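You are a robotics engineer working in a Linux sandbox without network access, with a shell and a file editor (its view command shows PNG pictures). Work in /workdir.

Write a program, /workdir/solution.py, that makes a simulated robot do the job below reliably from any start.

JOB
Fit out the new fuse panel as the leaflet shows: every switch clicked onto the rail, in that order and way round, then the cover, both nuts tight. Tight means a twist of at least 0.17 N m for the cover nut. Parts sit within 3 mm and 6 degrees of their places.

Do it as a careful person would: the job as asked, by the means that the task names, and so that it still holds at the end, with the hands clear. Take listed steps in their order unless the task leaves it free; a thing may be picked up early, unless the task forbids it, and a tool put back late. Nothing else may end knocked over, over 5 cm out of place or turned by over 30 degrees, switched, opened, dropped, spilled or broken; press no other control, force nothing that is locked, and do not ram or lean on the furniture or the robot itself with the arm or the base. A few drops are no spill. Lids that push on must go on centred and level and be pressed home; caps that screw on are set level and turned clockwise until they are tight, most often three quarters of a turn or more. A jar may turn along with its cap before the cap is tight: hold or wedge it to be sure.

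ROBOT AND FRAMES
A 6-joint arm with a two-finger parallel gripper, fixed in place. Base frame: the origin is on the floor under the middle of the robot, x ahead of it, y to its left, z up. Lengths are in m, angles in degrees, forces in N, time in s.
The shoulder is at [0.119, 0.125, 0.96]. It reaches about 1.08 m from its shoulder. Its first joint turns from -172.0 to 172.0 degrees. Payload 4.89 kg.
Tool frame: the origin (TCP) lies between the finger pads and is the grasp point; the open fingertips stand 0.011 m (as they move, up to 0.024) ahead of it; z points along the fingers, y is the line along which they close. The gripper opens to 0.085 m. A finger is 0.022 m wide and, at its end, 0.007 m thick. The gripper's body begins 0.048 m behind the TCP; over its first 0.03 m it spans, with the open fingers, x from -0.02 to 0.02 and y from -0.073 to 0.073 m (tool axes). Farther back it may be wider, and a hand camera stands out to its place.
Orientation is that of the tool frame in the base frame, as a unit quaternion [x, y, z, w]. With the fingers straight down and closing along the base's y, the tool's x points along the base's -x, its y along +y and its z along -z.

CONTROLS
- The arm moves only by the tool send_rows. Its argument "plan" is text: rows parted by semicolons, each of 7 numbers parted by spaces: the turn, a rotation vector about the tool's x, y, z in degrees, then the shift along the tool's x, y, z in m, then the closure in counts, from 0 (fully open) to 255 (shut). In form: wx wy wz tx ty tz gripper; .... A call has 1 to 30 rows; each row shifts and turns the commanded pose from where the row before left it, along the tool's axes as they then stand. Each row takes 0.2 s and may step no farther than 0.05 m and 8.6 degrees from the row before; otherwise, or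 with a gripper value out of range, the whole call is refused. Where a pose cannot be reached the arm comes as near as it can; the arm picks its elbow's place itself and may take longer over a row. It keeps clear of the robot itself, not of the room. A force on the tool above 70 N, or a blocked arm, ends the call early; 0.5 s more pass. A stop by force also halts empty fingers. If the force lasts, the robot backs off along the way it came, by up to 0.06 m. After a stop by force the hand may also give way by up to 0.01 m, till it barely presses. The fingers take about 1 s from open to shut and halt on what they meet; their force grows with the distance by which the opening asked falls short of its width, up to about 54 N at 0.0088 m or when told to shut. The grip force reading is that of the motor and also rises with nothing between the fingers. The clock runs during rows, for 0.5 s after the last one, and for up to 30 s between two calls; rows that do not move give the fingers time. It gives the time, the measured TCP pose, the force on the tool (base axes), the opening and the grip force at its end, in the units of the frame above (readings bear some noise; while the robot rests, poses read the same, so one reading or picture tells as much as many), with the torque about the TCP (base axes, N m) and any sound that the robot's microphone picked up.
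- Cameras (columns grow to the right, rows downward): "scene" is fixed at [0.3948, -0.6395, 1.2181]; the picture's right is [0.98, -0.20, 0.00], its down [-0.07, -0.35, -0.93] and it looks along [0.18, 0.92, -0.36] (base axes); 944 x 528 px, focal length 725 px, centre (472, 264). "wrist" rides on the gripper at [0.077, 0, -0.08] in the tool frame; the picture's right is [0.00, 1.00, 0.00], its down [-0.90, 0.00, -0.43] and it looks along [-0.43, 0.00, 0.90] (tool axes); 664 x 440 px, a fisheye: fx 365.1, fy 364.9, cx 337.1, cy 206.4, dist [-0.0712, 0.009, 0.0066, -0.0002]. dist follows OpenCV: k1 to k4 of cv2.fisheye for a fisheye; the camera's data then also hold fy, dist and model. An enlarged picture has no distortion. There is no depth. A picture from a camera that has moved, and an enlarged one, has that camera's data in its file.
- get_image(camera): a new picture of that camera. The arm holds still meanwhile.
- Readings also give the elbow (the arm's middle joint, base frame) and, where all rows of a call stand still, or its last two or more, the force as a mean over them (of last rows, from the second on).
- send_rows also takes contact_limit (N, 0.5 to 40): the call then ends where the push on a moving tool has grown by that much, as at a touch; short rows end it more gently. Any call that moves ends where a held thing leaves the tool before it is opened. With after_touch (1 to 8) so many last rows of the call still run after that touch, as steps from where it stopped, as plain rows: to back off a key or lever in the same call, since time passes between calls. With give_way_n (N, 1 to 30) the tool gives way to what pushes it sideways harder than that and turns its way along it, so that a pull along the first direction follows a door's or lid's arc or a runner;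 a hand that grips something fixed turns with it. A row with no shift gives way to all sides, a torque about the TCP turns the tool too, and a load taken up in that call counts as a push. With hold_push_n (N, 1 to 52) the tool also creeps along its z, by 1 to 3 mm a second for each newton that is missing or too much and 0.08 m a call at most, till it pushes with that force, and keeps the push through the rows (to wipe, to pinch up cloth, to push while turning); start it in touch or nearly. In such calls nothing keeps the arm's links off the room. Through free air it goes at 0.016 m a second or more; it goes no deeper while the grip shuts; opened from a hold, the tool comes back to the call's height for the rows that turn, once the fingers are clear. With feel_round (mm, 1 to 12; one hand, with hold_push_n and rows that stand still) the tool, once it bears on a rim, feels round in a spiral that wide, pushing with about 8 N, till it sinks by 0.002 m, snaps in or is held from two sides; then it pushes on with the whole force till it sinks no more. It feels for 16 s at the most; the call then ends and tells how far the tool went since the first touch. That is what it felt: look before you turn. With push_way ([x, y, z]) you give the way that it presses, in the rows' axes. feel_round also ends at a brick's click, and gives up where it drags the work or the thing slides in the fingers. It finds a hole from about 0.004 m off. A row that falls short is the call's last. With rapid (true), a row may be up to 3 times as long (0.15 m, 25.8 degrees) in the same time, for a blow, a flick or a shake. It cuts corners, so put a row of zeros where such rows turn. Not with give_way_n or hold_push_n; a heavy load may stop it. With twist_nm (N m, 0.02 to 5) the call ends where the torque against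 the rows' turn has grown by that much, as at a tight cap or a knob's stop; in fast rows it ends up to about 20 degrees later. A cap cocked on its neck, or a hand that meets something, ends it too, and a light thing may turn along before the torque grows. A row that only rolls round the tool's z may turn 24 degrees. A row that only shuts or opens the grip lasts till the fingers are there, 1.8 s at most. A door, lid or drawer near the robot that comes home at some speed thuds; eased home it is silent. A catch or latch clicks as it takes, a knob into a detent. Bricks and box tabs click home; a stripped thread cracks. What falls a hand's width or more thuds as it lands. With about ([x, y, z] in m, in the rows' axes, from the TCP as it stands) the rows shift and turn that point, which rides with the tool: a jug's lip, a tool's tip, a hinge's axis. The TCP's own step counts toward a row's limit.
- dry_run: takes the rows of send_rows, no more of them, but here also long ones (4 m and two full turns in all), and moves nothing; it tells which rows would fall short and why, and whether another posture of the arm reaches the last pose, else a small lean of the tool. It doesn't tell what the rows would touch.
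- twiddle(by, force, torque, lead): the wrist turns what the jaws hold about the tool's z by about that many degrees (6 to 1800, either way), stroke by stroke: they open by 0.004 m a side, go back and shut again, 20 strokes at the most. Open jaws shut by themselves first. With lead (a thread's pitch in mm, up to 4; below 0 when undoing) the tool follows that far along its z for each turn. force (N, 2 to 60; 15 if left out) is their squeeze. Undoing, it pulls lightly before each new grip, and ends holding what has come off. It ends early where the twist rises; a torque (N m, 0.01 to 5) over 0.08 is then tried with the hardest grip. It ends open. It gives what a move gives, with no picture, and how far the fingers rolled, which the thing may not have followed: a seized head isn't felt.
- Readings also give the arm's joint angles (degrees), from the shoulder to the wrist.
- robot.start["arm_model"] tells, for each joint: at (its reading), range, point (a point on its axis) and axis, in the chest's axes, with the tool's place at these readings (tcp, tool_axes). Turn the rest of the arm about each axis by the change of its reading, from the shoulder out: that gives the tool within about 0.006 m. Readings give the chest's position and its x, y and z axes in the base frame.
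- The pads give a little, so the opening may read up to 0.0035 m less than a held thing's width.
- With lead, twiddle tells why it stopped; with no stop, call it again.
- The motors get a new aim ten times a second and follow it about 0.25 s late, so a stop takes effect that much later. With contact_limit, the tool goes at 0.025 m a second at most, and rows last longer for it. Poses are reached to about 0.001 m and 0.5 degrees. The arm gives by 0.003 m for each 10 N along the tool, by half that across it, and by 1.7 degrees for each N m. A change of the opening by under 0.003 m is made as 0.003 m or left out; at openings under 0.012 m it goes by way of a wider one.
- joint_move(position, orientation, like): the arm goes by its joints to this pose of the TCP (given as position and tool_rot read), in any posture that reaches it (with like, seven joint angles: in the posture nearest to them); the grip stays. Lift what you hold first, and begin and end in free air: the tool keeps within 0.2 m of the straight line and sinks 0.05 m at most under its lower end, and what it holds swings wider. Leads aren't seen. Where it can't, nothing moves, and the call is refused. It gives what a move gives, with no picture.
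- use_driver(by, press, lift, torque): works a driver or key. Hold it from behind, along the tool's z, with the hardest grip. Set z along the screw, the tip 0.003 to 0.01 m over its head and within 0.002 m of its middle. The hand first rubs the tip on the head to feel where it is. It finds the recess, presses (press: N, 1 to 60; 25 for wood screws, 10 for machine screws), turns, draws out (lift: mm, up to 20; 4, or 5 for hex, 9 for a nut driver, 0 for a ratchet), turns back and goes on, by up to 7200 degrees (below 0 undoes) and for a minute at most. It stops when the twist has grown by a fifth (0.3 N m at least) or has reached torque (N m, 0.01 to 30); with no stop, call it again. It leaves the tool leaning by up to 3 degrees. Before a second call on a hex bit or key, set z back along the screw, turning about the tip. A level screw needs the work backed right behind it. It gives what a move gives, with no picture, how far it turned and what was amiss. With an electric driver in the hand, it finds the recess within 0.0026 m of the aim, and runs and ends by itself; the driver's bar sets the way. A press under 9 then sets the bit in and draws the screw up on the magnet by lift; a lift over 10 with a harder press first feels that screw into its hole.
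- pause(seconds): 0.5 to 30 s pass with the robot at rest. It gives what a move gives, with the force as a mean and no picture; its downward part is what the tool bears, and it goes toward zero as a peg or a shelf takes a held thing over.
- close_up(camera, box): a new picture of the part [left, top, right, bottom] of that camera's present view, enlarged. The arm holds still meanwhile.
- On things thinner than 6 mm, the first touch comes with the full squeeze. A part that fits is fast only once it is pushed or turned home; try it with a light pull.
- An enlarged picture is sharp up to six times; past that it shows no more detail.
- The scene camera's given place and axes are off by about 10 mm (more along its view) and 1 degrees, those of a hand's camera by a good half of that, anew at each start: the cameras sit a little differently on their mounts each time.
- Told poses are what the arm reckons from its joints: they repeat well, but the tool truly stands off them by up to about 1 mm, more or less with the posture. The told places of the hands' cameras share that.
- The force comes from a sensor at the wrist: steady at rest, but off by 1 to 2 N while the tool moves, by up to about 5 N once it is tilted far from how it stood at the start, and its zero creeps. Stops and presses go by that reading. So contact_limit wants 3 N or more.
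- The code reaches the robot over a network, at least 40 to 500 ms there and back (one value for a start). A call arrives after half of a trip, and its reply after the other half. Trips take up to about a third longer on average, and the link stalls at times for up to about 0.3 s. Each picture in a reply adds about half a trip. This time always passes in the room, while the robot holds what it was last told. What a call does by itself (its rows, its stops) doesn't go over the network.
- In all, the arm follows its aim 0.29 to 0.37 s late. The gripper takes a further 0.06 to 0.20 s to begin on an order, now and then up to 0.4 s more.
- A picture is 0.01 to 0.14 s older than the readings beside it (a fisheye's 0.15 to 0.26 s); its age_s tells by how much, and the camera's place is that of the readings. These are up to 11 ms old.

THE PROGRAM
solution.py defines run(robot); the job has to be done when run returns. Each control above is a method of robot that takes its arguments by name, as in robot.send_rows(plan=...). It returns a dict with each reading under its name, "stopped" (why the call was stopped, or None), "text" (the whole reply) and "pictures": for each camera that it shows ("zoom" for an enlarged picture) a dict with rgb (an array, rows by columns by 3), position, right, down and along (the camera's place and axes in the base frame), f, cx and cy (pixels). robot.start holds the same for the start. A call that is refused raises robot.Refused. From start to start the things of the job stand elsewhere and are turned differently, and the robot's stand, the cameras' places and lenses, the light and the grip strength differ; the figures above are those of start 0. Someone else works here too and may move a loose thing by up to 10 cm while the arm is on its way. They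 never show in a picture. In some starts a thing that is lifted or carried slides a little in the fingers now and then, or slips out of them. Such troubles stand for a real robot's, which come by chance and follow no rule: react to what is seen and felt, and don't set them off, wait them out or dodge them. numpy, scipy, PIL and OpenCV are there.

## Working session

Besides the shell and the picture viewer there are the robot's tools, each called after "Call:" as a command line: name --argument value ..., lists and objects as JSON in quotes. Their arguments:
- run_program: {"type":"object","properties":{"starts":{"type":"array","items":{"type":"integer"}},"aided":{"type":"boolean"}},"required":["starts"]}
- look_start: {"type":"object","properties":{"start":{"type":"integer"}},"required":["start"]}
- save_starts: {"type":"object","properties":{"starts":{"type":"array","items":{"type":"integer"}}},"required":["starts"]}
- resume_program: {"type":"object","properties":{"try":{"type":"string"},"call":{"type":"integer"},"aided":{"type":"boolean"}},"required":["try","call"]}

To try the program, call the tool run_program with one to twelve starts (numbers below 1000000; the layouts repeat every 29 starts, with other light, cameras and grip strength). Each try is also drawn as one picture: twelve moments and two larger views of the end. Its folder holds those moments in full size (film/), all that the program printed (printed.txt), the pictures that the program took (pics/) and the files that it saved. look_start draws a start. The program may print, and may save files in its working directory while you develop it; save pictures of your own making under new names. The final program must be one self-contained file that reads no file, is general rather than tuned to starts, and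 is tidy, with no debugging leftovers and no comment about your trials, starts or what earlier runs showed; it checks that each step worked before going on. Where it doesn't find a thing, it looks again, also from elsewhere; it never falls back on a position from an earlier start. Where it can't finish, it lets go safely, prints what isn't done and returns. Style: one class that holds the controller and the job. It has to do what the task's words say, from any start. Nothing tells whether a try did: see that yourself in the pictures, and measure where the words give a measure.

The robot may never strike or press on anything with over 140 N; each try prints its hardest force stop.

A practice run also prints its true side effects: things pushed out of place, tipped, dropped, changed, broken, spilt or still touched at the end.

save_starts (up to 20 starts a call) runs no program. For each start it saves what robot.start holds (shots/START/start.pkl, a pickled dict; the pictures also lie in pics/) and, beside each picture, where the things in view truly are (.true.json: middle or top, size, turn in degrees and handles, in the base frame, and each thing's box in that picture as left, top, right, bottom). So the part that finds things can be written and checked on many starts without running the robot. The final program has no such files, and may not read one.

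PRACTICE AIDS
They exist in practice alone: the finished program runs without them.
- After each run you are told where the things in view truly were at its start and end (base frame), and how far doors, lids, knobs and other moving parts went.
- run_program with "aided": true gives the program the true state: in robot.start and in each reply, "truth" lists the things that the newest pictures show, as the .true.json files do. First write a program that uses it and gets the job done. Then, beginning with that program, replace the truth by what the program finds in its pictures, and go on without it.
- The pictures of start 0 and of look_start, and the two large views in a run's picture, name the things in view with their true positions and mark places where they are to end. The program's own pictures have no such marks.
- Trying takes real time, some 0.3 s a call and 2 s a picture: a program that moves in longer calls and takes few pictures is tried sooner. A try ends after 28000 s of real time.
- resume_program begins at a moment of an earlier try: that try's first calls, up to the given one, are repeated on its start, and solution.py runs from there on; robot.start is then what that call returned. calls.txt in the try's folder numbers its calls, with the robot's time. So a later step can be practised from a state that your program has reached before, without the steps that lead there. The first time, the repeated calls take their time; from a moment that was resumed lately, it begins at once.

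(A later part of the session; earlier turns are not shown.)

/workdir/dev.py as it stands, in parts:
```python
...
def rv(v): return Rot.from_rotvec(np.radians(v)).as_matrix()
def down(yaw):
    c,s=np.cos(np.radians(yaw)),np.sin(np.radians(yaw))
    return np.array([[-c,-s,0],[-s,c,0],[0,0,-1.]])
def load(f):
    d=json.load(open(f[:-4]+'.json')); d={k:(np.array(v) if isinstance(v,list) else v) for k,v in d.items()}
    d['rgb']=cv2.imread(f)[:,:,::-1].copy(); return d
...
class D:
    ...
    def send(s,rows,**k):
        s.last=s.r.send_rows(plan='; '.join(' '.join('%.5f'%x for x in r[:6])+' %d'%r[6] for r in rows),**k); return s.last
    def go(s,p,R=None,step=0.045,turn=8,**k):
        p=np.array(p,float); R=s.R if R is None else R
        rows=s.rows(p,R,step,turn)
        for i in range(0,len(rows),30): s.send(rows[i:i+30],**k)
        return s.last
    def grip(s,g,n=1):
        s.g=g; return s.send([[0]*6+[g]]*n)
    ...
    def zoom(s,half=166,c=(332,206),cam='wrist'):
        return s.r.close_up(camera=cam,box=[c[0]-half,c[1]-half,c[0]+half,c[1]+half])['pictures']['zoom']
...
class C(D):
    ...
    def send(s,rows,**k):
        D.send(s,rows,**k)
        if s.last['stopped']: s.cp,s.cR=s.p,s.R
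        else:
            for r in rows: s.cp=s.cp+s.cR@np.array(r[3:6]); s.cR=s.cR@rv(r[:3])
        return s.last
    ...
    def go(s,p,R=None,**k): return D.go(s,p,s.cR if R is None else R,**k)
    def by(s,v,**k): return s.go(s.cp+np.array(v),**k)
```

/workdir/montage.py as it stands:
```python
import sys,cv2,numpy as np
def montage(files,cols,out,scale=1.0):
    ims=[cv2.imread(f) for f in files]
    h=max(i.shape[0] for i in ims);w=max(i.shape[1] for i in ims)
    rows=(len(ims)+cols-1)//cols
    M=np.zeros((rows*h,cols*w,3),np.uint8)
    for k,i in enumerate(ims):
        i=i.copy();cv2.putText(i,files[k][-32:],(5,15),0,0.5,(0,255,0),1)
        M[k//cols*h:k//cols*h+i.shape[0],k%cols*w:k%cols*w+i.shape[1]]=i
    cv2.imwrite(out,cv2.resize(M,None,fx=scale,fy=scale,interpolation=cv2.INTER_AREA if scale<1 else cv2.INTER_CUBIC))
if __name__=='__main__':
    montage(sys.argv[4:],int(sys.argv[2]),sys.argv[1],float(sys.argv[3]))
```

View /workdir/tmp/m1.png

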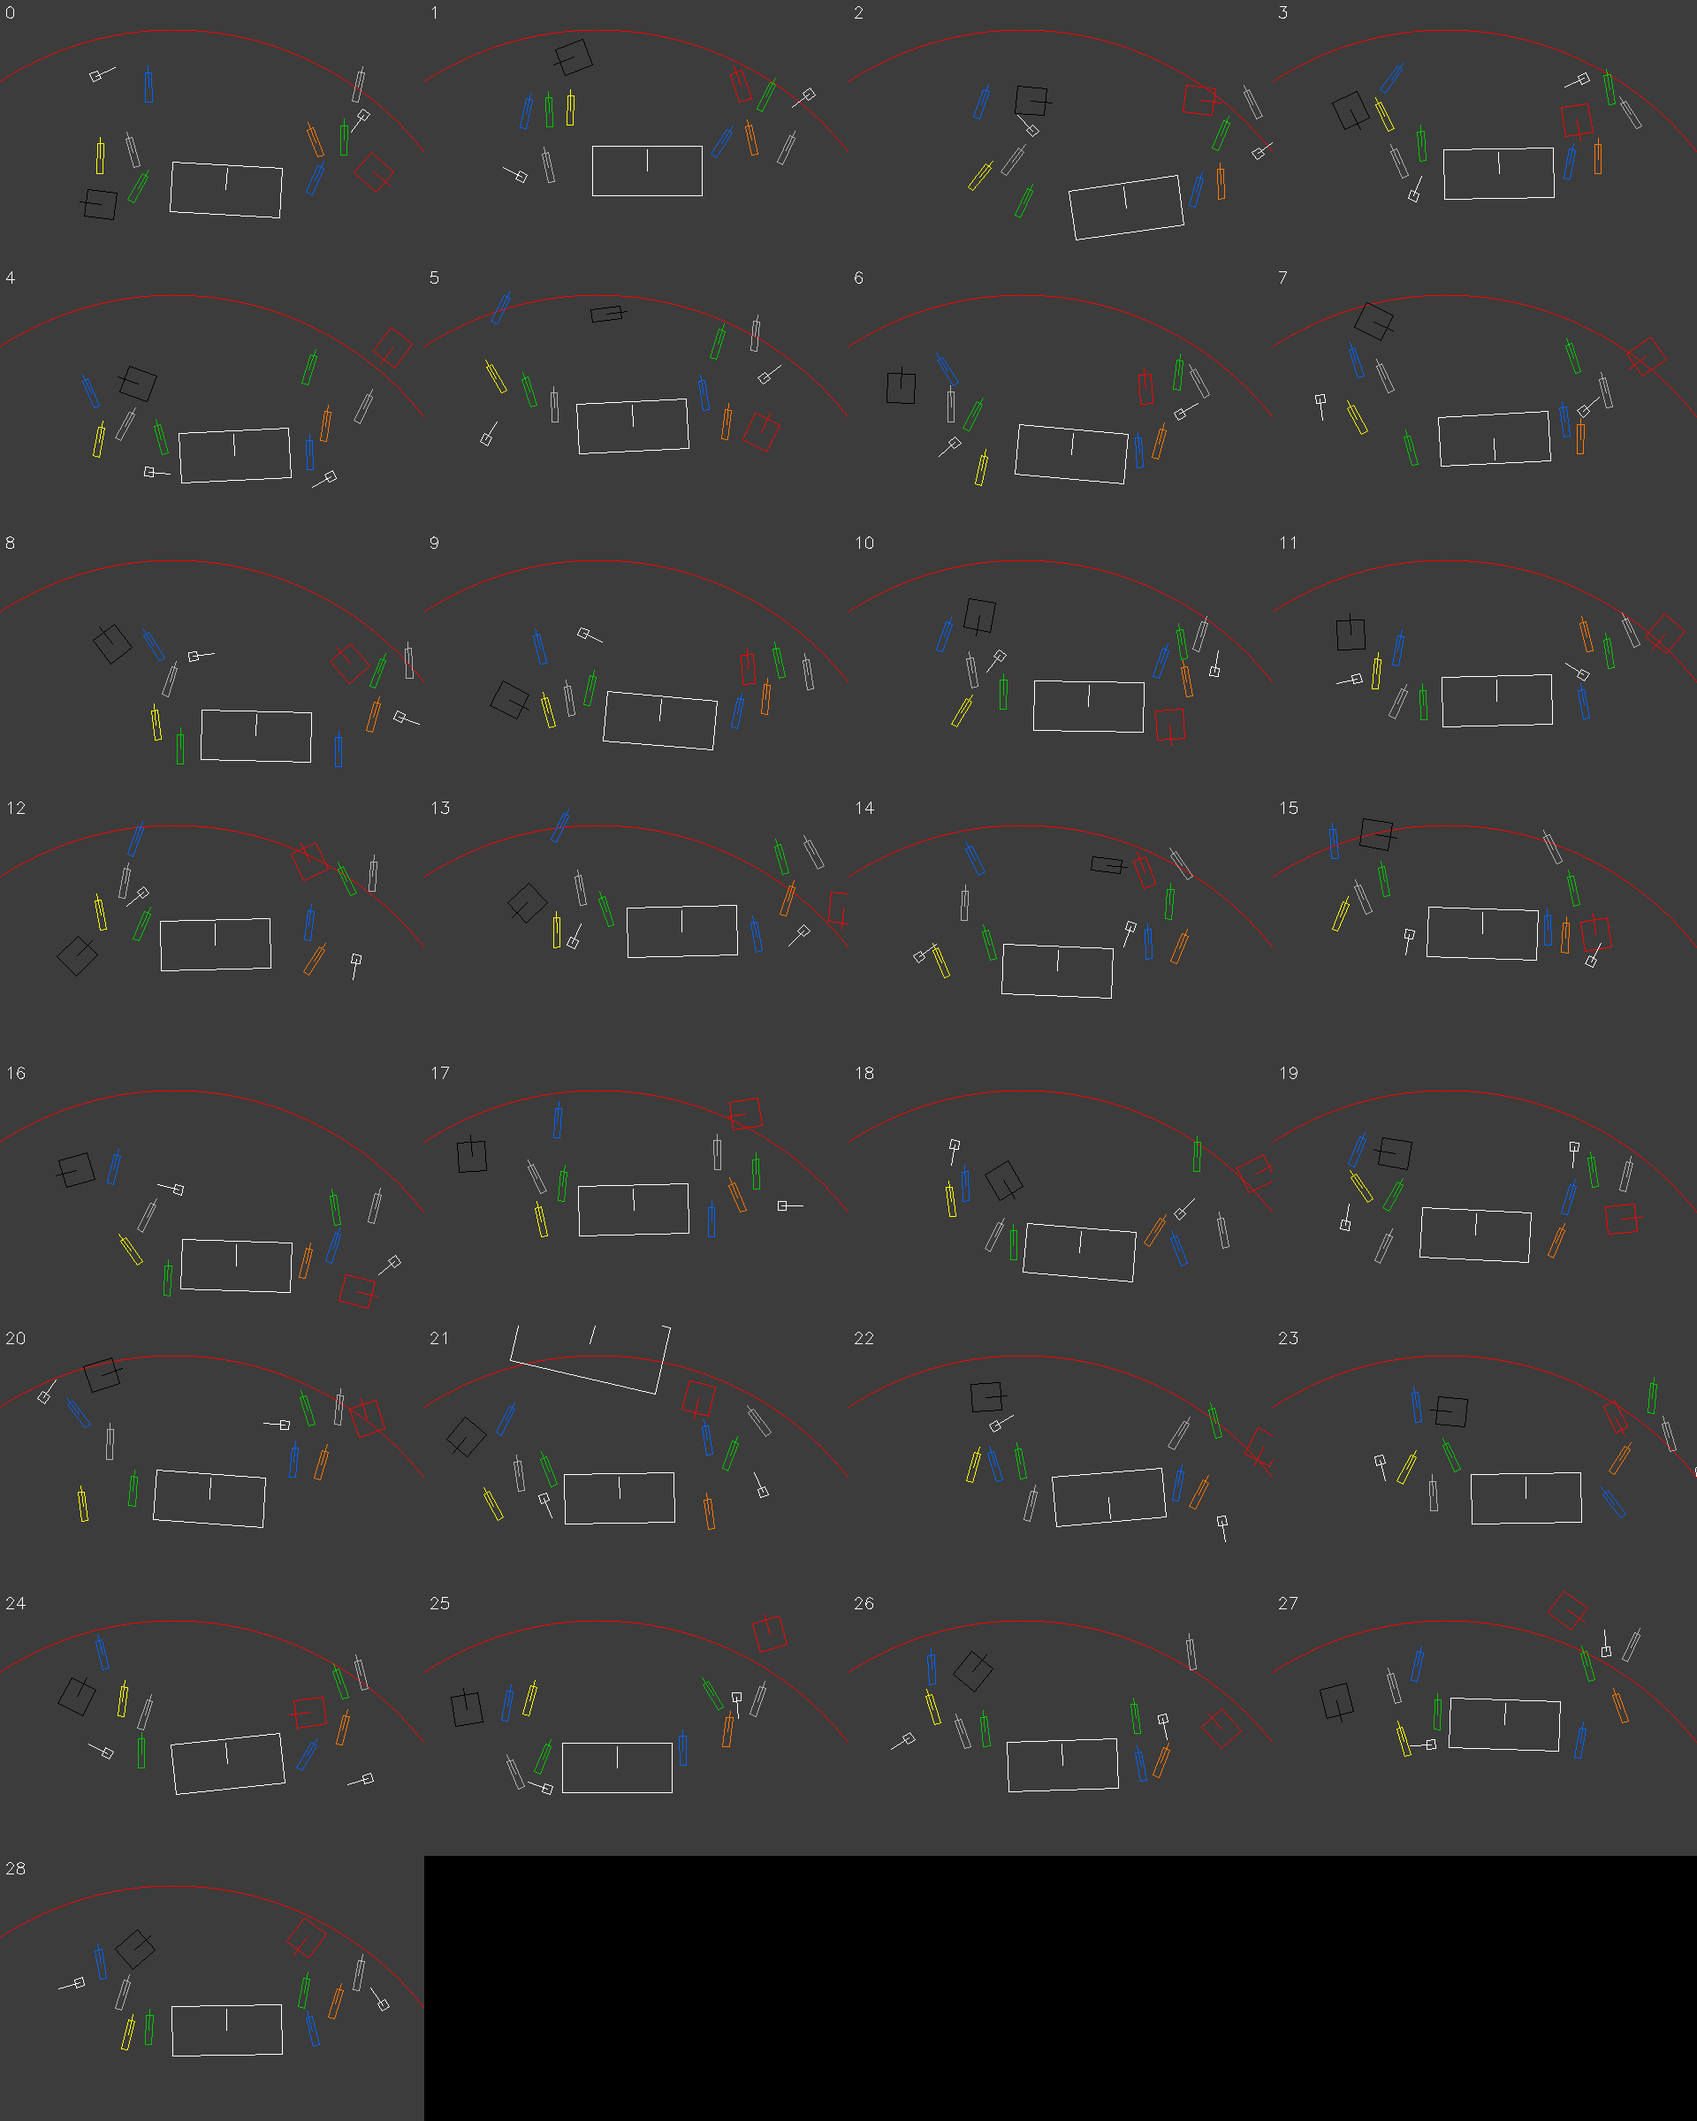

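```bash
cd /workdir; cat > solution.py <<'E'
import sys; sys.path.insert(0,'/workdir')
from dev import *
B=np.array([0.6501,0.2257,0.740]); RB=rv([0,0,-45.56])
def rel(d,tag):
    l=d.last; print(tag,'t',l['time'],((d.p-B)@RB*1000).round(1),'q7',l['joint angles'][6],'F',(np.array(l['ft_force'])@RB).round(1),'M',(np.array(l['moment'])@RB).round(2),l['grip_width'],(l['stopped'] or '')[:70],[(k,l[k]) for k in l if k not in robot0 and 'stopped' not in k])
def run(robot):
    global robot0; robot0=set(robot.start)|{"joints allow a turn about the tool's z of",'mean force','truth'}
    d=C(robot); d.g=255
    p=B+RB@[-0.135,0.0000,0.070+0.0255]
    d.go(p+[0,0,0.025],down(-45.56+90)); d.go(p+[0,0,0.025],down(-45.56+180));d.go(p+[0,0,0.018]); rel(d,'hover'); d.zoom(100,(332,250))
    d.go(p-[0,0,0.002],step=0.001,contact_limit=3); rel(d,'down'); d.zoom(100,(332,250))
    d.send([[0]*6+[255]]*5,hold_push_n=5); rel(d,'push')
    for i in range(6):
        d.send([[0,0,12,0,0,0,255]]*4,hold_push_n=5,twist_nm=0.2); rel(d,'turn')
        if d.last['stopped']: break
    d.zoom(100,(332,250))
    print(d.last['text'])
    d.cp,d.cR=d.p,d.R
    d.by([0,0,0.004],step=0.001,contact_limit=5); rel(d,'pull')
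    print([t for t in robot.get_image(camera='wrist')['truth'] if t['centre'][2]>0.79 and 'leaf' not in t['name']])
E
```

```text
(no output)
```

Call:
resume_program --try "009_start2" --call 28 --aided true

```text
start 2: the program ran to its end; ended at 59 s after 16 calls; force stops 0; side effects: fb nut0 is still touched; picture: runs/010_start2/film.png
truly, at the start (base frame, m): fuse panel cover middle [0.547, 0.071, 0.749], turned -37.0 degrees; main switch middle [0.908, 0.14, 0.758], turned -142.0 degrees; earth trip switch middle [0.57, 0.476, 0.758], turned -140.0 degrees; grey breaker middle [0.411, 0.391, 0.779], turned -82.0 degrees; grey breaker middle [1.007, 0.025, 0.779], turned -19.0 degrees; blue breaker middle [0.718, -0.038, 0.779], turned -61.0 degrees; blue breaker middle [0.464, 0.568, 0.779], turned -64.0 degrees; orange breaker middle [0.783, -0.07, 0.779], turned -43.0 degrees; green breaker middle [0.351, 0.285, 0.779], turned -70.0 degrees; yellow breaker middle [0.314, 0.426, 0.779], turned -84.0 degrees; green breaker middle [0.88, 0.027, 0.779], turned -68.0 degrees; cover nut middle [0.513, 0.413, 0.747], turned -2.0 degrees; cover nut middle [0.919, -0.084, 0.747], turned -97.0 degrees
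truly, at the end (base frame, m): fuse panel cover middle [0.651, 0.227, 0.815], turned -45.0 degrees; main switch middle [0.908, 0.14, 0.758], turned -142.0 degrees; earth trip switch middle [0.57, 0.476, 0.758], turned -140.0 degrees; grey breaker middle [0.411, 0.391, 0.779], turned -82.0 degrees; grey breaker middle [1.007, 0.025, 0.779], turned -19.0 degrees; blue breaker middle [0.718, -0.038, 0.779], turned -61.0 degrees; blue breaker middle [0.464, 0.568, 0.779], turned -64.0 degrees; orange breaker middle [0.783, -0.07, 0.779], turned -43.0 degrees; green breaker middle [0.351, 0.285, 0.779], turned -70.0 degrees; yellow breaker middle [0.314, 0.426, 0.779], turned -84.0 degrees; green breaker middle [0.88, 0.027, 0.779], turned -68.0 degrees; cover nut middle [0.555, 0.322, 0.82], turned 161.0 degrees; cover nut middle [0.919, -0.084, 0.747], turned -97.0 degrees; fuse panel leaflet middle [0.804, 0.476, 0.873], turned -48.0 degrees
hover t 41.8 [-135.6   -0.2  114.1] q7 -114.2 F [ 0.4 -0.6  0.3] M [0.07 0.06 0.02] 0.0232  []
down t 44.4 [-135.7    0.   108.6] q7 -114.2 F [ 0.7 -0.4 -0.7] M [0.03 0.13 0.03] 0.0232 stopped in row 9: the force on the tool changed by as much as was aske []
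push t 46.3 [-136.5   -0.5   99.6] q7 -114.2 F [-1.2 -2.8  2. ] M [0.03 0.07 0.02] 0.0232  []
turn t 47.9 [-135.8    0.2   99.4] q7 -66.5 F [-1.9  1.   4.3] M [-0.07  0.08  0.04] 0.0232  []
turn t 49.9 [-134.9    0.7   99.3] q7 -18.7 F [1.6 0.2 3.3] M [-0.06  0.08  0.04] 0.0232  []
turn t 51.7 [-134.1    0.    99.2] q7 29.5 F [ 2.9 -3.9  6.2] M [0.09 0.05 0.03] 0.0232  []
turn t 53.3 [-133.9   -1.    99.2] q7 77.2 F [ 2.8 -3.9  4.4] M [0.02 0.08 0.04] 0.0232  []
turn t 54.9 [-134.5   -1.7   99. ] q7 125.4 F [ 2.2 -7.3  5.3] M [-0.14 -0.    0.03] 0.0232  []
turn t 56.5 [-135.5   -1.7   99. ] q7 173.4 F [-0.7 -5.7  3.3] M [-0.1  -0.    0.03] 0.0232  []
time: 56.5
position: [0.554, 0.3213, 0.839]
tool_rot: [0.973, 0.23, -0.002, 0.001]
ft_force: [-4.5, -3.5, 3.3]
moment: [-0.07, 0.07, 0.03]
grip_width: 0.0232
finger_force: 43.9
joint angles: [19.9, 25.6, 0.0, 106.3, 131.6, 90.1, 173.4]
elbow: [0.23, 0.0688, 1.3429]
joints allow a turn about the tool's z of: [0.0, -340.0]
chest position: [-0.0001, -0.0003, 0.9601]
chest axes: [[1.0, 0.0, 0.0002], [0.0, 1.0, 0.0001], [-0.0002, -0.0001, 1.0]]
pull t 58.5 [-135.5   -1.6   99. ] q7 173.6 F [-0.4 -5.   0.5] M [-0.04 -0.02  0.  ] 0.0232 stopped in row 5: the force on the tool changed by as much as was aske []
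[{'name': 'fuse panel cover', 'centre': [0.651, 0.227, 0.815], 'size': [0.31, 0.14, 0.019], 'yaw': -45.0, 'tilt': 0, 'foot_top_z': [0.806, 0.825]}, {'name': 'cover nut', 'centre': [0.555, 0.322, 0.82], 'size': [0.024, 0.024, 0.014], 'yaw': 161.0, 'tilt': 0, 'foot_top_z': [0.813, 0.827]}]
```

```bash
cd /workdir; tail -5 runs/010_start2/calls.txt; cat > solution.py <<'E'
import sys; sys.path.insert(0,'/workdir')
from dev import *
B=np.array([0.6501,0.2257,0.740]); RB=rv([0,0,-45.56])
def rel(d,tag):
    l=d.last; print(tag,'t',l['time'],((d.p-B)@RB*1000).round(1),'q7',l['joint angles'][6],'F',(np.array(l['ft_force'])@RB).round(1),'M',(np.array(l['moment'])@RB).round(2),l['grip_width'],(l['stopped'] or '')[:70],[(k,l[k]) for k in l if k not in robot0 and 'stopped' not in k])
def run(robot):
    global robot0; robot0=set(robot.start)|{"joints allow a turn about the tool's z of",'mean force','truth'}
    d=C(robot); d.g=255
    for k in range(8):
        d.grip(155); 
        d.send([[0,0,-24,0,0,0,155]]*14); rel(d,'back')
        d.grip(255)
        d.send([[0,0,12,0,0,12/360*0.0008,255]]*28,twist_nm=0.25); rel(d,'turn')
        if d.last['stopped']: break
    d.zoom(100,(332,250))
    print(d.last['text'])
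    d.last=robot.pause(seconds=0.5); rel(d,'pause')
    print([t for t in robot.get_image(camera='wrist')['truth'] if t['centre'][2]>0.79 and 'leaf' not in t['name']])
    d.last=robot.twiddle(by=120,force=40,torque=0.3,lead=0.8); rel(d,'tw')
    print([t for t in robot.get_image(camera='wrist')['truth'] if t['centre'][2]>0.79 and 'leaf' not in t['name']])
E
```

```text
40 54.9 s send_rows
41 56.5 s send_rows
42 56.6 s close_up
43 58.5 s send_rows
44 58.6 s get_image
```

Call:
resume_program --try "010_start2" --call 43 --aided true

```text
start 2: the program ran to its end; ended at 149 s after 29 calls; force stops 0; side effects: none; picture: runs/011_start2/film.png
truly, at the start (base frame, m): fuse panel cover middle [0.547, 0.071, 0.749], turned -37.0 degrees; main switch middle [0.908, 0.14, 0.758], turned -142.0 degrees; earth trip switch middle [0.57, 0.476, 0.758], turned -140.0 degrees; grey breaker middle [0.411, 0.391, 0.779], turned -82.0 degrees; grey breaker middle [1.007, 0.025, 0.779], turned -19.0 degrees; blue breaker middle [0.718, -0.038, 0.779], turned -61.0 degrees; blue breaker middle [0.464, 0.568, 0.779], turned -64.0 degrees; orange breaker middle [0.783, -0.07, 0.779], turned -43.0 degrees; green breaker middle [0.351, 0.285, 0.779], turned -70.0 degrees; yellow breaker middle [0.314, 0.426, 0.779], turned -84.0 degrees; green breaker middle [0.88, 0.027, 0.779], turned -68.0 degrees; cover nut middle [0.513, 0.413, 0.747], turned -2.0 degrees; cover nut middle [0.919, -0.084, 0.747], turned -97.0 degrees
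truly, at the end (base frame, m): fuse panel cover middle [0.651, 0.227, 0.815], turned -45.0 degrees; main switch middle [0.908, 0.14, 0.758], turned -142.0 degrees; earth trip switch middle [0.57, 0.476, 0.758], turned -140.0 degrees; grey breaker middle [0.411, 0.391, 0.779], turned -82.0 degrees; grey breaker middle [1.007, 0.025, 0.779], turned -19.0 degrees; blue breaker middle [0.718, -0.038, 0.779], turned -61.0 degrees; blue breaker middle [0.464, 0.568, 0.779], turned -64.0 degrees; orange breaker middle [0.783, -0.07, 0.779], turned -43.0 degrees; green breaker middle [0.351, 0.285, 0.779], turned -70.0 degrees; yellow breaker middle [0.314, 0.426, 0.779], turned -84.0 degrees; green breaker middle [0.88, 0.027, 0.779], turned -68.0 degrees; cover nut middle [0.555, 0.322, 0.816], turned 85.0 degrees; cover nut middle [0.919, -0.084, 0.747], turned -97.0 degrees; fuse panel leaflet middle [0.804, 0.476, 0.873], turned -48.0 degrees
  98.5] q7 173.6 F [ 2.9 -3.3  0.1] M [0.04 0.09 0.02] 0.0236  []
back t 76.3 [-135.5   -0.3   98.6] q7 -162.2 F [1.1 0.1 0. ] M [-0.02  0.16  0.  ] 0.0334  []
turn t 84.2 [-135.    -0.5   98.1] q7 173.3 F [ 3.4 -3.1 -0.6] M [0.09 0.06 0.02] 0.0239  []
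back t 89.8 [-135.1   -0.4   99.2] q7 -162.3 F [ 0.4  0.1 -0.7] M [-0.04  0.05 -0.02] 0.0334  []
turn t 97.8 [-135.1   -0.7   98.2] q7 173.3 F [ 2.9 -3.   0.4] M [-0.01  0.06  0.04] 0.0239  []
back t 103.1 [-1.359e+02  1.000e-01  9.870e+01] q7 -162.5 F [ 0.1 -0.5  0. ] M [0.07 0.04 0.01] 0.0334  []
turn t 110.9 [-135.1   -0.7   98.2] q7 173.6 F [ 1.9 -2.2  0. ] M [-0.01 -0.05  0.03] 0.0236  []
back t 115.7 [-1.356e+02  1.000e-01  9.880e+01] q7 -162.6 F [-0.   0.3  0. ] M [-0.06 -0.01  0.  ] 0.0334  []
turn t 123.7 [-135.1   -0.5   98. ] q7 173.3 F [ 3.3 -2.5 -0.3] M [0.07 0.13 0.04] 0.0232  []
back t 128.7 [-135.5    0.2   99.2] q7 -162.3 F [ 0.3 -0.4  0. ] M [0.06 0.06 0.  ] 0.0331  []
turn t 134.4 [-135.4   -0.8   99. ] q7 35.4 F [-0.3 -1.7 -0.1] M [ 0.07  0.11 -0.28] 0.0232 stopped in row 19: the torque grew by the amount asked; the commanded  []
time: 134.4
position: [0.5547, 0.3218, 0.839]
tool_rot: [0.135, 0.991, 0.0, -0.003]
ft_force: [-1.4, -1.0, -0.1]
moment: [0.13, 0.03, -0.28]
grip_width: 0.0232
finger_force: 43.8
joint angles: [19.9, 25.6, 0.0, 106.2, 131.6, 90.0, 35.4]
elbow: [0.231, 0.069, 1.3431]
joints allow a turn about the tool's z of: [140.0, -210.0]
chest position: [-0.0, -0.0002, 0.9601]
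chest axes: [[1.0, 0.0, 0.0], [0.0, 1.0, 0.0], [0.0, 0.0, 1.0]]
stopped in row 19: the torque grew by the amount asked; the commanded pose is now the measured one
pause t 135.6 [-135.4   -0.8   99. ] q7 34.3 F [-1.6 -2.1  0.5] M [-0.13  0.05 -0.19] 0.0232  []
[{'name': 'fuse panel cover', 'centre': [0.651, 0.227, 0.815], 'size': [0.31, 0.14, 0.019], 'yaw': -45.0, 'tilt': 0, 'foot_top_z': [0.806, 0.825]}, {'name': 'cover nut', 'centre': [0.555, 0.322, 0.816], 'size': [0.024, 0.024, 0.014], 'yaw': 90.0, 'tilt': 0, 'foot_top_z': [0.809, 0.823]}]
tw t 148.8 [-135.2   -0.6   99. ] q7 38.7 F [ 0.  -0.4 -0.1] M [0.05 0.02 0.  ] 0.0353 the twist at the wrist rose to the torque asked for [('fingers rolled', 0.0), ('strokes', 2)]
[{'name': 'fuse panel cover', 'centre': [0.651, 0.227, 0.815], 'size': [0.31, 0.14, 0.019], 'yaw': -45.0, 'tilt': 0, 'foot_top_z': [0.806, 0.825]}, {'name': 'cover nut', 'centre': [0.555, 0.322, 0.816], 'size': [0.024, 0.024, 0.014], 'yaw': 85.0, 'tilt': 0, 'foot_top_z': [0.809, 0.823]}]
```

```bash
cd /workdir; python3 - <<'E'
import pickle,numpy as np
for s in [0,1,5,13,27]:
    d=pickle.load(open(f'shots/{s}/start.pkl','rb'))
    print(s,d['position'],d['tool_rot'],d['joint angles'],d['chest position'],d['chest axes'])
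print(d['arm_model']); print(d.keys()); print({k:v for k,v in d['pictures']['wrist'].items() if k!='rgb'})
E
ls runs/004_start2/pics | grep png | tr '\n' ' '; ls runs/007_start2/pics | grep png | tr '\n' ' '; python3 montage.py tmp/a.png 3 0.75 $(ls runs/004_start2/pics/*zoom.png | tail -6)
```

```text
0 [0.6085, -0.1119, 1.0873] [0.0, 1.0, 0.0, 0.001] [-25.4, 7.4, 0.0, 90.3, 97.7, 90.0, -25.4] [-0.0, 0.0, 0.96] [[1.0, 0.0, 0.0], [0.0, 1.0, 0.0], [0.0, 0.0, 1.0]]
1 [0.5592, 0.0344, 1.0552] [0.0, 1.0, 0.0, -0.001] [-11.6, 0.1, 0.0, 102.8, 102.8, 90.1, -11.6] [-0.0001, 0.0, 0.9599] [[1.0, 0.0, 0.0], [0.0, 1.0, 0.0], [0.0, 0.0, 1.0]]
5 [0.5594, 0.0373, 1.0927] [0.0, 1.0, 0.0, 0.001] [-11.2, -0.9, 0.0, 98.2, 97.4, 90.0, -11.2] [0.0001, 0.0, 0.96] [[1.0, 0.0, 0.0], [0.0, 1.0, 0.0], [0.0, 0.0, 1.0]]
13 [0.3016, 0.5471, 1.0892] [0.0, 1.0, 0.0, 0.0] [53.2, 12.7, 0.0, 83.7, 96.4, 90.0, 53.2] [0.0001, 0.0, 0.96] [[1.0, 0.0, 0.0], [0.0, 1.0, 0.0], [0.0, 0.0, 1.0]]
27 [0.5605, 0.0108, 1.1052] [0.0, 1.0, 0.0, -0.001] [-14.3, -1.0, 0.0, 96.5, 95.4, 90.0, -14.3] [-0.0, -0.0, 0.9599] [[1.0, 0.0, 0.0], [0.0, 1.0, 0.0], [0.0, 0.0, 1.0]]
{'at': [-14.3, -1.01, 0.0, 96.54, 95.44, 90.01, -14.27], 'range': [[-170.0, 170.0], [-95.0, 112.0], [0.0, 0.0], [2.0, 164.0], [-66.0, 273.0], [-170.0, 170.0], [-175.0, 175.0]], 'point': [[0.06, 0.0, 0.0], [0.0941, 0.1337, 0.0], [0.0941, 0.1337, 0.0], [0.0544, 0.0086, 0.4249], [0.4325, -0.0877, 0.3872], [0.4639, 0.0354, 0.3872], [0.5606, 0.0107, 0.287]], 'axis': [[0.0, 0.0, 1.0], [0.247, 0.969, 0.0], [0.0, 0.0, 0.0], [0.247, 0.969, 0.0], [-0.247, -0.969, 0.0], [-0.969, 0.247, 0.0015], [-0.0015, 0.0001, -1.0]], 'slides': [False, False, False, False, False, False, False], 'tcp': [0.5604, 0.0107, 0.145], 'tool_axes': [[-1.0, 0.0004, 0.0015], [0.0004, 1.0, 0.0001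], [-0.0015, 0.0001, -1.0]]}
dict_keys(['stopped', 'text', 'time', 'position', 'tool_rot', 'ft_force', 'moment', 'grip_width', 'finger_force', 'joint angles', 'elbow', 'chest position', 'chest axes', 'pictures', 'arm_model'])
{'position': array([0.4836, 0.011 , 1.1849]), 'right': array([6.e-04, 1.e+00, 4.e-04]), 'down': array([ 9.035e-01, -8.000e-04,  4.285e-01]), 'along': array([ 4.285e-01,  1.000e-04, -9.035e-01]), 'f': 365.1, 'cx': 337.1, 'cy': 206.4, 'fy': 364.9, 'dist': array([-0.0712,  0.009 ,  0.0066, -0.0002]), 'model': 'fisheye', 'age_s': 0.189}
000_scene.png 000_wrist.png 002_zoom.png 004_zoom.png 007_zoom.png 009_zoom.png 011_zoom.png 014_zoom.png 016_zoom.png 018_zoom.png 021_zoom.png 022_zoom.png 023_zoom.png 024_zoom.png 025_zoom.png 028_zoom.png 030_zoom.png 033_zoom.png 035_zoom.png 037_zoom.png 040_zoom.png 042_zoom.png 045_zoom.png 047_zoom.png 050_zoom.png 053_zoom.png 055_zoom.png 000_scene.png 000_wrist.png 008_zoom.png 013_zoom.png 044_zoom.png 052_zoom.png 061_zoom.png 066_zoom.png 097_zoom.png 104_zoom.png 113_zoom.png 118_zoom.png 149_zoom.png 155_zoom.png 164_zoom.png 168_zoom.png 198_zoom.png 209_zoom.png 
```

View /workdir/tmp/a.png

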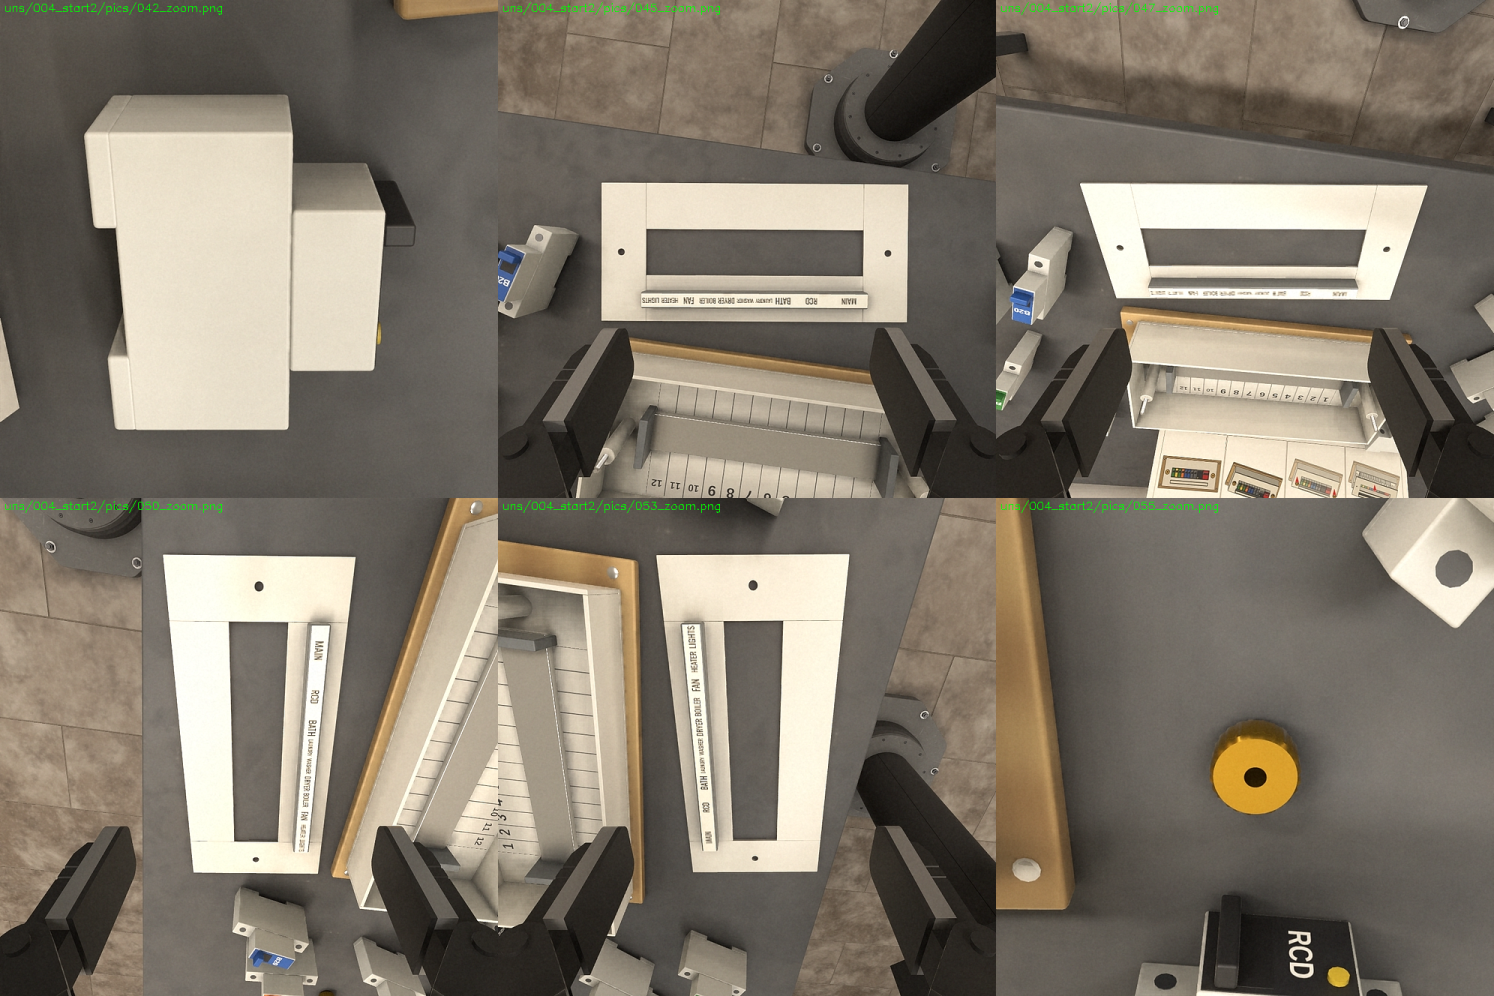

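```bash
cd /workdir; cat > solution.py <<'E'
import sys; sys.path.insert(0,'/workdir')
from dev import *
def run(robot):
    d=C(robot)
    sc=robot.start['pictures']['scene']
    p=np.array([0.62,-0.08,1.12])
    los=p-sc['position']; yaw=np.degrees(np.arctan2(los[1],los[0]))
    out=[]
    for ya,g in [(yaw,0),(yaw,100),(yaw,170),(yaw-90,170)]:
        d.g=g; d.go(p,down(ya)); d.grip(g,3)
        c=(p+[0,0,0.06]-sc['position']); c=np.array([c@sc['right'],c@sc['down'],c@sc['along']]); u=sc['cx']+sc['f']*c[0]/c[2]; v=sc['cy']+sc['f']*c[1]/c[2]
        print(u,v)
        r=robot.close_up(camera='scene',box=[int(u-140),max(0,int(v-140)),int(u+140),max(0,int(v-140))+280])
        out.append((r['pictures']['zoom'],d.p,d.R,r['grip_width']))
    p=np.array([0.62,-0.08,0.95])
    for ya,g in [(yaw,170),(yaw-90,170)]:
        d.g=g; d.go(p,down(ya)); d.grip(g,3)
        c=(p+[0,0,0.14]-sc['position']); c=np.array([c@sc['right'],c@sc['down'],c@sc['along']]); u=sc['cx']+sc['f']*c[0]/c[2]; v=sc['cy']+sc['f']*c[1]/c[2]
        r=robot.close_up(camera='scene',box=[int(u-220),max(0,int(v-220)),int(u+220),max(0,int(v-220))+440])
        out.append((r['pictures']['zoom'],d.p,d.R,r['grip_width']))
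    pickle.dump(out,open('hand.pkl','wb'))
E
```

```text
(no output)
```

Call:
run_program --starts '[0]'

```text
start 0: the program crashed; ended at 4 s after 3 calls; force stops 0; side effects: none; picture: runs/012_start0/film.png
truly, at the start (base frame, m): fuse panel cover middle [0.479, 0.211, 0.749], turned -48.0 degrees; main switch middle [0.81, -0.049, 0.758], turned -176.0 degrees; earth trip switch middle [0.199, 0.432, 0.758], turned 38.0 degrees; grey breaker middle [0.367, 0.472, 0.779], turned -29.0 degrees; grey breaker middle [0.949, 0.152, 0.779], turned -56.0 degrees; blue breaker middle [0.676, 0.052, 0.779], turned -69.0 degrees; blue breaker middle [0.529, 0.571, 0.779], turned -44.0 degrees; orange breaker middle [0.753, 0.127, 0.779], turned -23.0 degrees; green breaker middle [0.306, 0.39, 0.779], turned -75.0 degrees; yellow breaker middle [0.29, 0.525, 0.779], turned -46.0 degrees; green breaker middle [0.814, 0.074, 0.779], turned -46.0 degrees; cover nut middle [0.445, 0.699, 0.747], turned -111.0 degrees; cover nut middle [0.904, 0.085, 0.747], turned 99.0 degrees
truly, at the end (base frame, m): fuse panel cover middle [0.479, 0.211, 0.749], turned -48.0 degrees; main switch middle [0.81, -0.049, 0.758], turned -176.0 degrees; earth trip switch middle [0.199, 0.432, 0.758], turned 38.0 degrees; grey breaker middle [0.367, 0.472, 0.779], turned -29.0 degrees; grey breaker middle [0.949, 0.152, 0.779], turned -56.0 degrees; blue breaker middle [0.676, 0.052, 0.779], turned -69.0 degrees; blue breaker middle [0.529, 0.571, 0.779], turned -44.0 degrees; orange breaker middle [0.753, 0.127, 0.779], turned -23.0 degrees; green breaker middle [0.306, 0.39, 0.779], turned -75.0 degrees; yellow breaker middle [0.29, 0.525, 0.779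], turned -46.0 degrees; green breaker middle [0.814, 0.074, 0.779], turned -46.0 degrees; cover nut middle [0.445, 0.699, 0.747], turned -111.0 degrees; cover nut middle [0.904, 0.085, 0.747], turned 99.0 degrees
612.6134494610035 38.702075009983446
Traceback (most recent call last):
  File "solution.py", line 14, in run
    out.append((r['pictures']['zoom'],d.p,d.R,r['grip_width']))
                                              ~^^^^^^^^^^^^^^
KeyError: 'grip_width'
```

```bash
cd /workdir; sed -i "s/r\['grip_width'\]/d.last['grip_width']/g; s/p=np.array(\[0.62,-0.08,1.12\])/p=np.array([0.55,-0.12,0.98])/; s/p=np.array(\[0.62,-0.08,0.95\])/p=np.array([0.55,-0.12,0.88])/" solution.py
```

```text
(no output)
```

Call:
run_program --starts '[0]' --aided true

```text
start 0: the program ran to its end; ended at 23 s after 18 calls; force stops 0; side effects: none; picture: runs/013_start0/film.png
truly, at the start (base frame, m): fuse panel cover middle [0.479, 0.211, 0.749], turned -48.0 degrees; main switch middle [0.81, -0.049, 0.758], turned -176.0 degrees; earth trip switch middle [0.199, 0.432, 0.758], turned 38.0 degrees; grey breaker middle [0.367, 0.472, 0.779], turned -29.0 degrees; grey breaker middle [0.949, 0.152, 0.779], turned -56.0 degrees; blue breaker middle [0.676, 0.052, 0.779], turned -69.0 degrees; blue breaker middle [0.529, 0.571, 0.779], turned -44.0 degrees; orange breaker middle [0.753, 0.127, 0.779], turned -23.0 degrees; green breaker middle [0.306, 0.39, 0.779], turned -75.0 degrees; yellow breaker middle [0.29, 0.525, 0.779], turned -46.0 degrees; green breaker middle [0.814, 0.074, 0.779], turned -46.0 degrees; cover nut middle [0.445, 0.699, 0.747], turned -111.0 degrees; cover nut middle [0.904, 0.085, 0.747], turned 99.0 degrees
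truly, at the end (base frame, m): fuse panel cover middle [0.479, 0.211, 0.749], turned -48.0 degrees; main switch middle [0.81, -0.049, 0.758], turned -176.0 degrees; earth trip switch middle [0.199, 0.432, 0.758], turned 38.0 degrees; grey breaker middle [0.367, 0.472, 0.779], turned -29.0 degrees; grey breaker middle [0.949, 0.152, 0.779], turned -56.0 degrees; blue breaker middle [0.676, 0.052, 0.779], turned -69.0 degrees; blue breaker middle [0.529, 0.571, 0.779], turned -44.0 degrees; orange breaker middle [0.753, 0.127, 0.779], turned -23.0 degrees; green breaker middle [0.306, 0.39, 0.779], turned -75.0 degrees; yellow breaker middle [0.29, 0.525, 0.779], turned -46.0 degrees; green breaker middle [0.814, 0.074, 0.779], turned -46.0 degrees; cover nut middle [0.445, 0.699, 0.747], turned -111.0 degrees; cover nut middle [0.904, 0.085, 0.747], turned 99.0 degrees
534.983281445836 230.08554323209387
534.983281445836 230.08554323209387
534.983281445836 230.08554323209387
534.983281445836 230.08554323209387
```

```bash
cd /workdir; cat > tmp/hand.py <<'E'
import pickle,numpy as np,cv2
out=pickle.load(open('runs/013_start0/hand.pkl','rb'))
ims=[]
for k,(pic,p,R,w) in enumerate(out):
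    # rectify onto the tool plane facing the camera
    side=k in(3,5); ax=R[:,0] if side else R[:,1]
    sc=2.4 if k<4 else 1.3
    a,b=np.meshgrid((np.arange(600)-300)/sc/1000,(np.arange(560)-470)/sc/1000)
    X=p+a[...,None]*ax+b[...,None]*R[:,2]-pic['position']
    u=pic['cx']+pic['f']*(X@pic['right'])/(X@pic['along']);v=pic['cy']+pic['f']*(X@pic['down'])/(X@pic['along'])
    im=cv2.remap(pic['rgb'][:,:,::-1],u.astype('f4'),v.astype('f4'),1); im=(255*(im/255)**0.6).astype('u1').copy()
    st=20 if k<4 else 40
    for t in range(-400,401,st):
        x=int(300+t*sc);y=int(470+t*sc)
        cv2.line(im,(x,0),(x,560),(0,200,0) if t else (0,0,255),1);cv2.line(im,(0,y),(600,y),(0,200,0) if t else (0,0,255),1)
        cv2.putText(im,str(t),(x,555),0,0.35,(255,0,0));cv2.putText(im,str(t),(0,y),0,0.35,(255,0,0))
    cv2.putText(im,str(w),(500,20),0,0.6,(0,0,255)); ims.append(im)
cv2.imwrite('tmp/a.png',np.vstack([np.hstack(ims[:3]),np.hstack(ims[3:])]))
E
python3 tmp/hand.py
```

```text
(no output)
```

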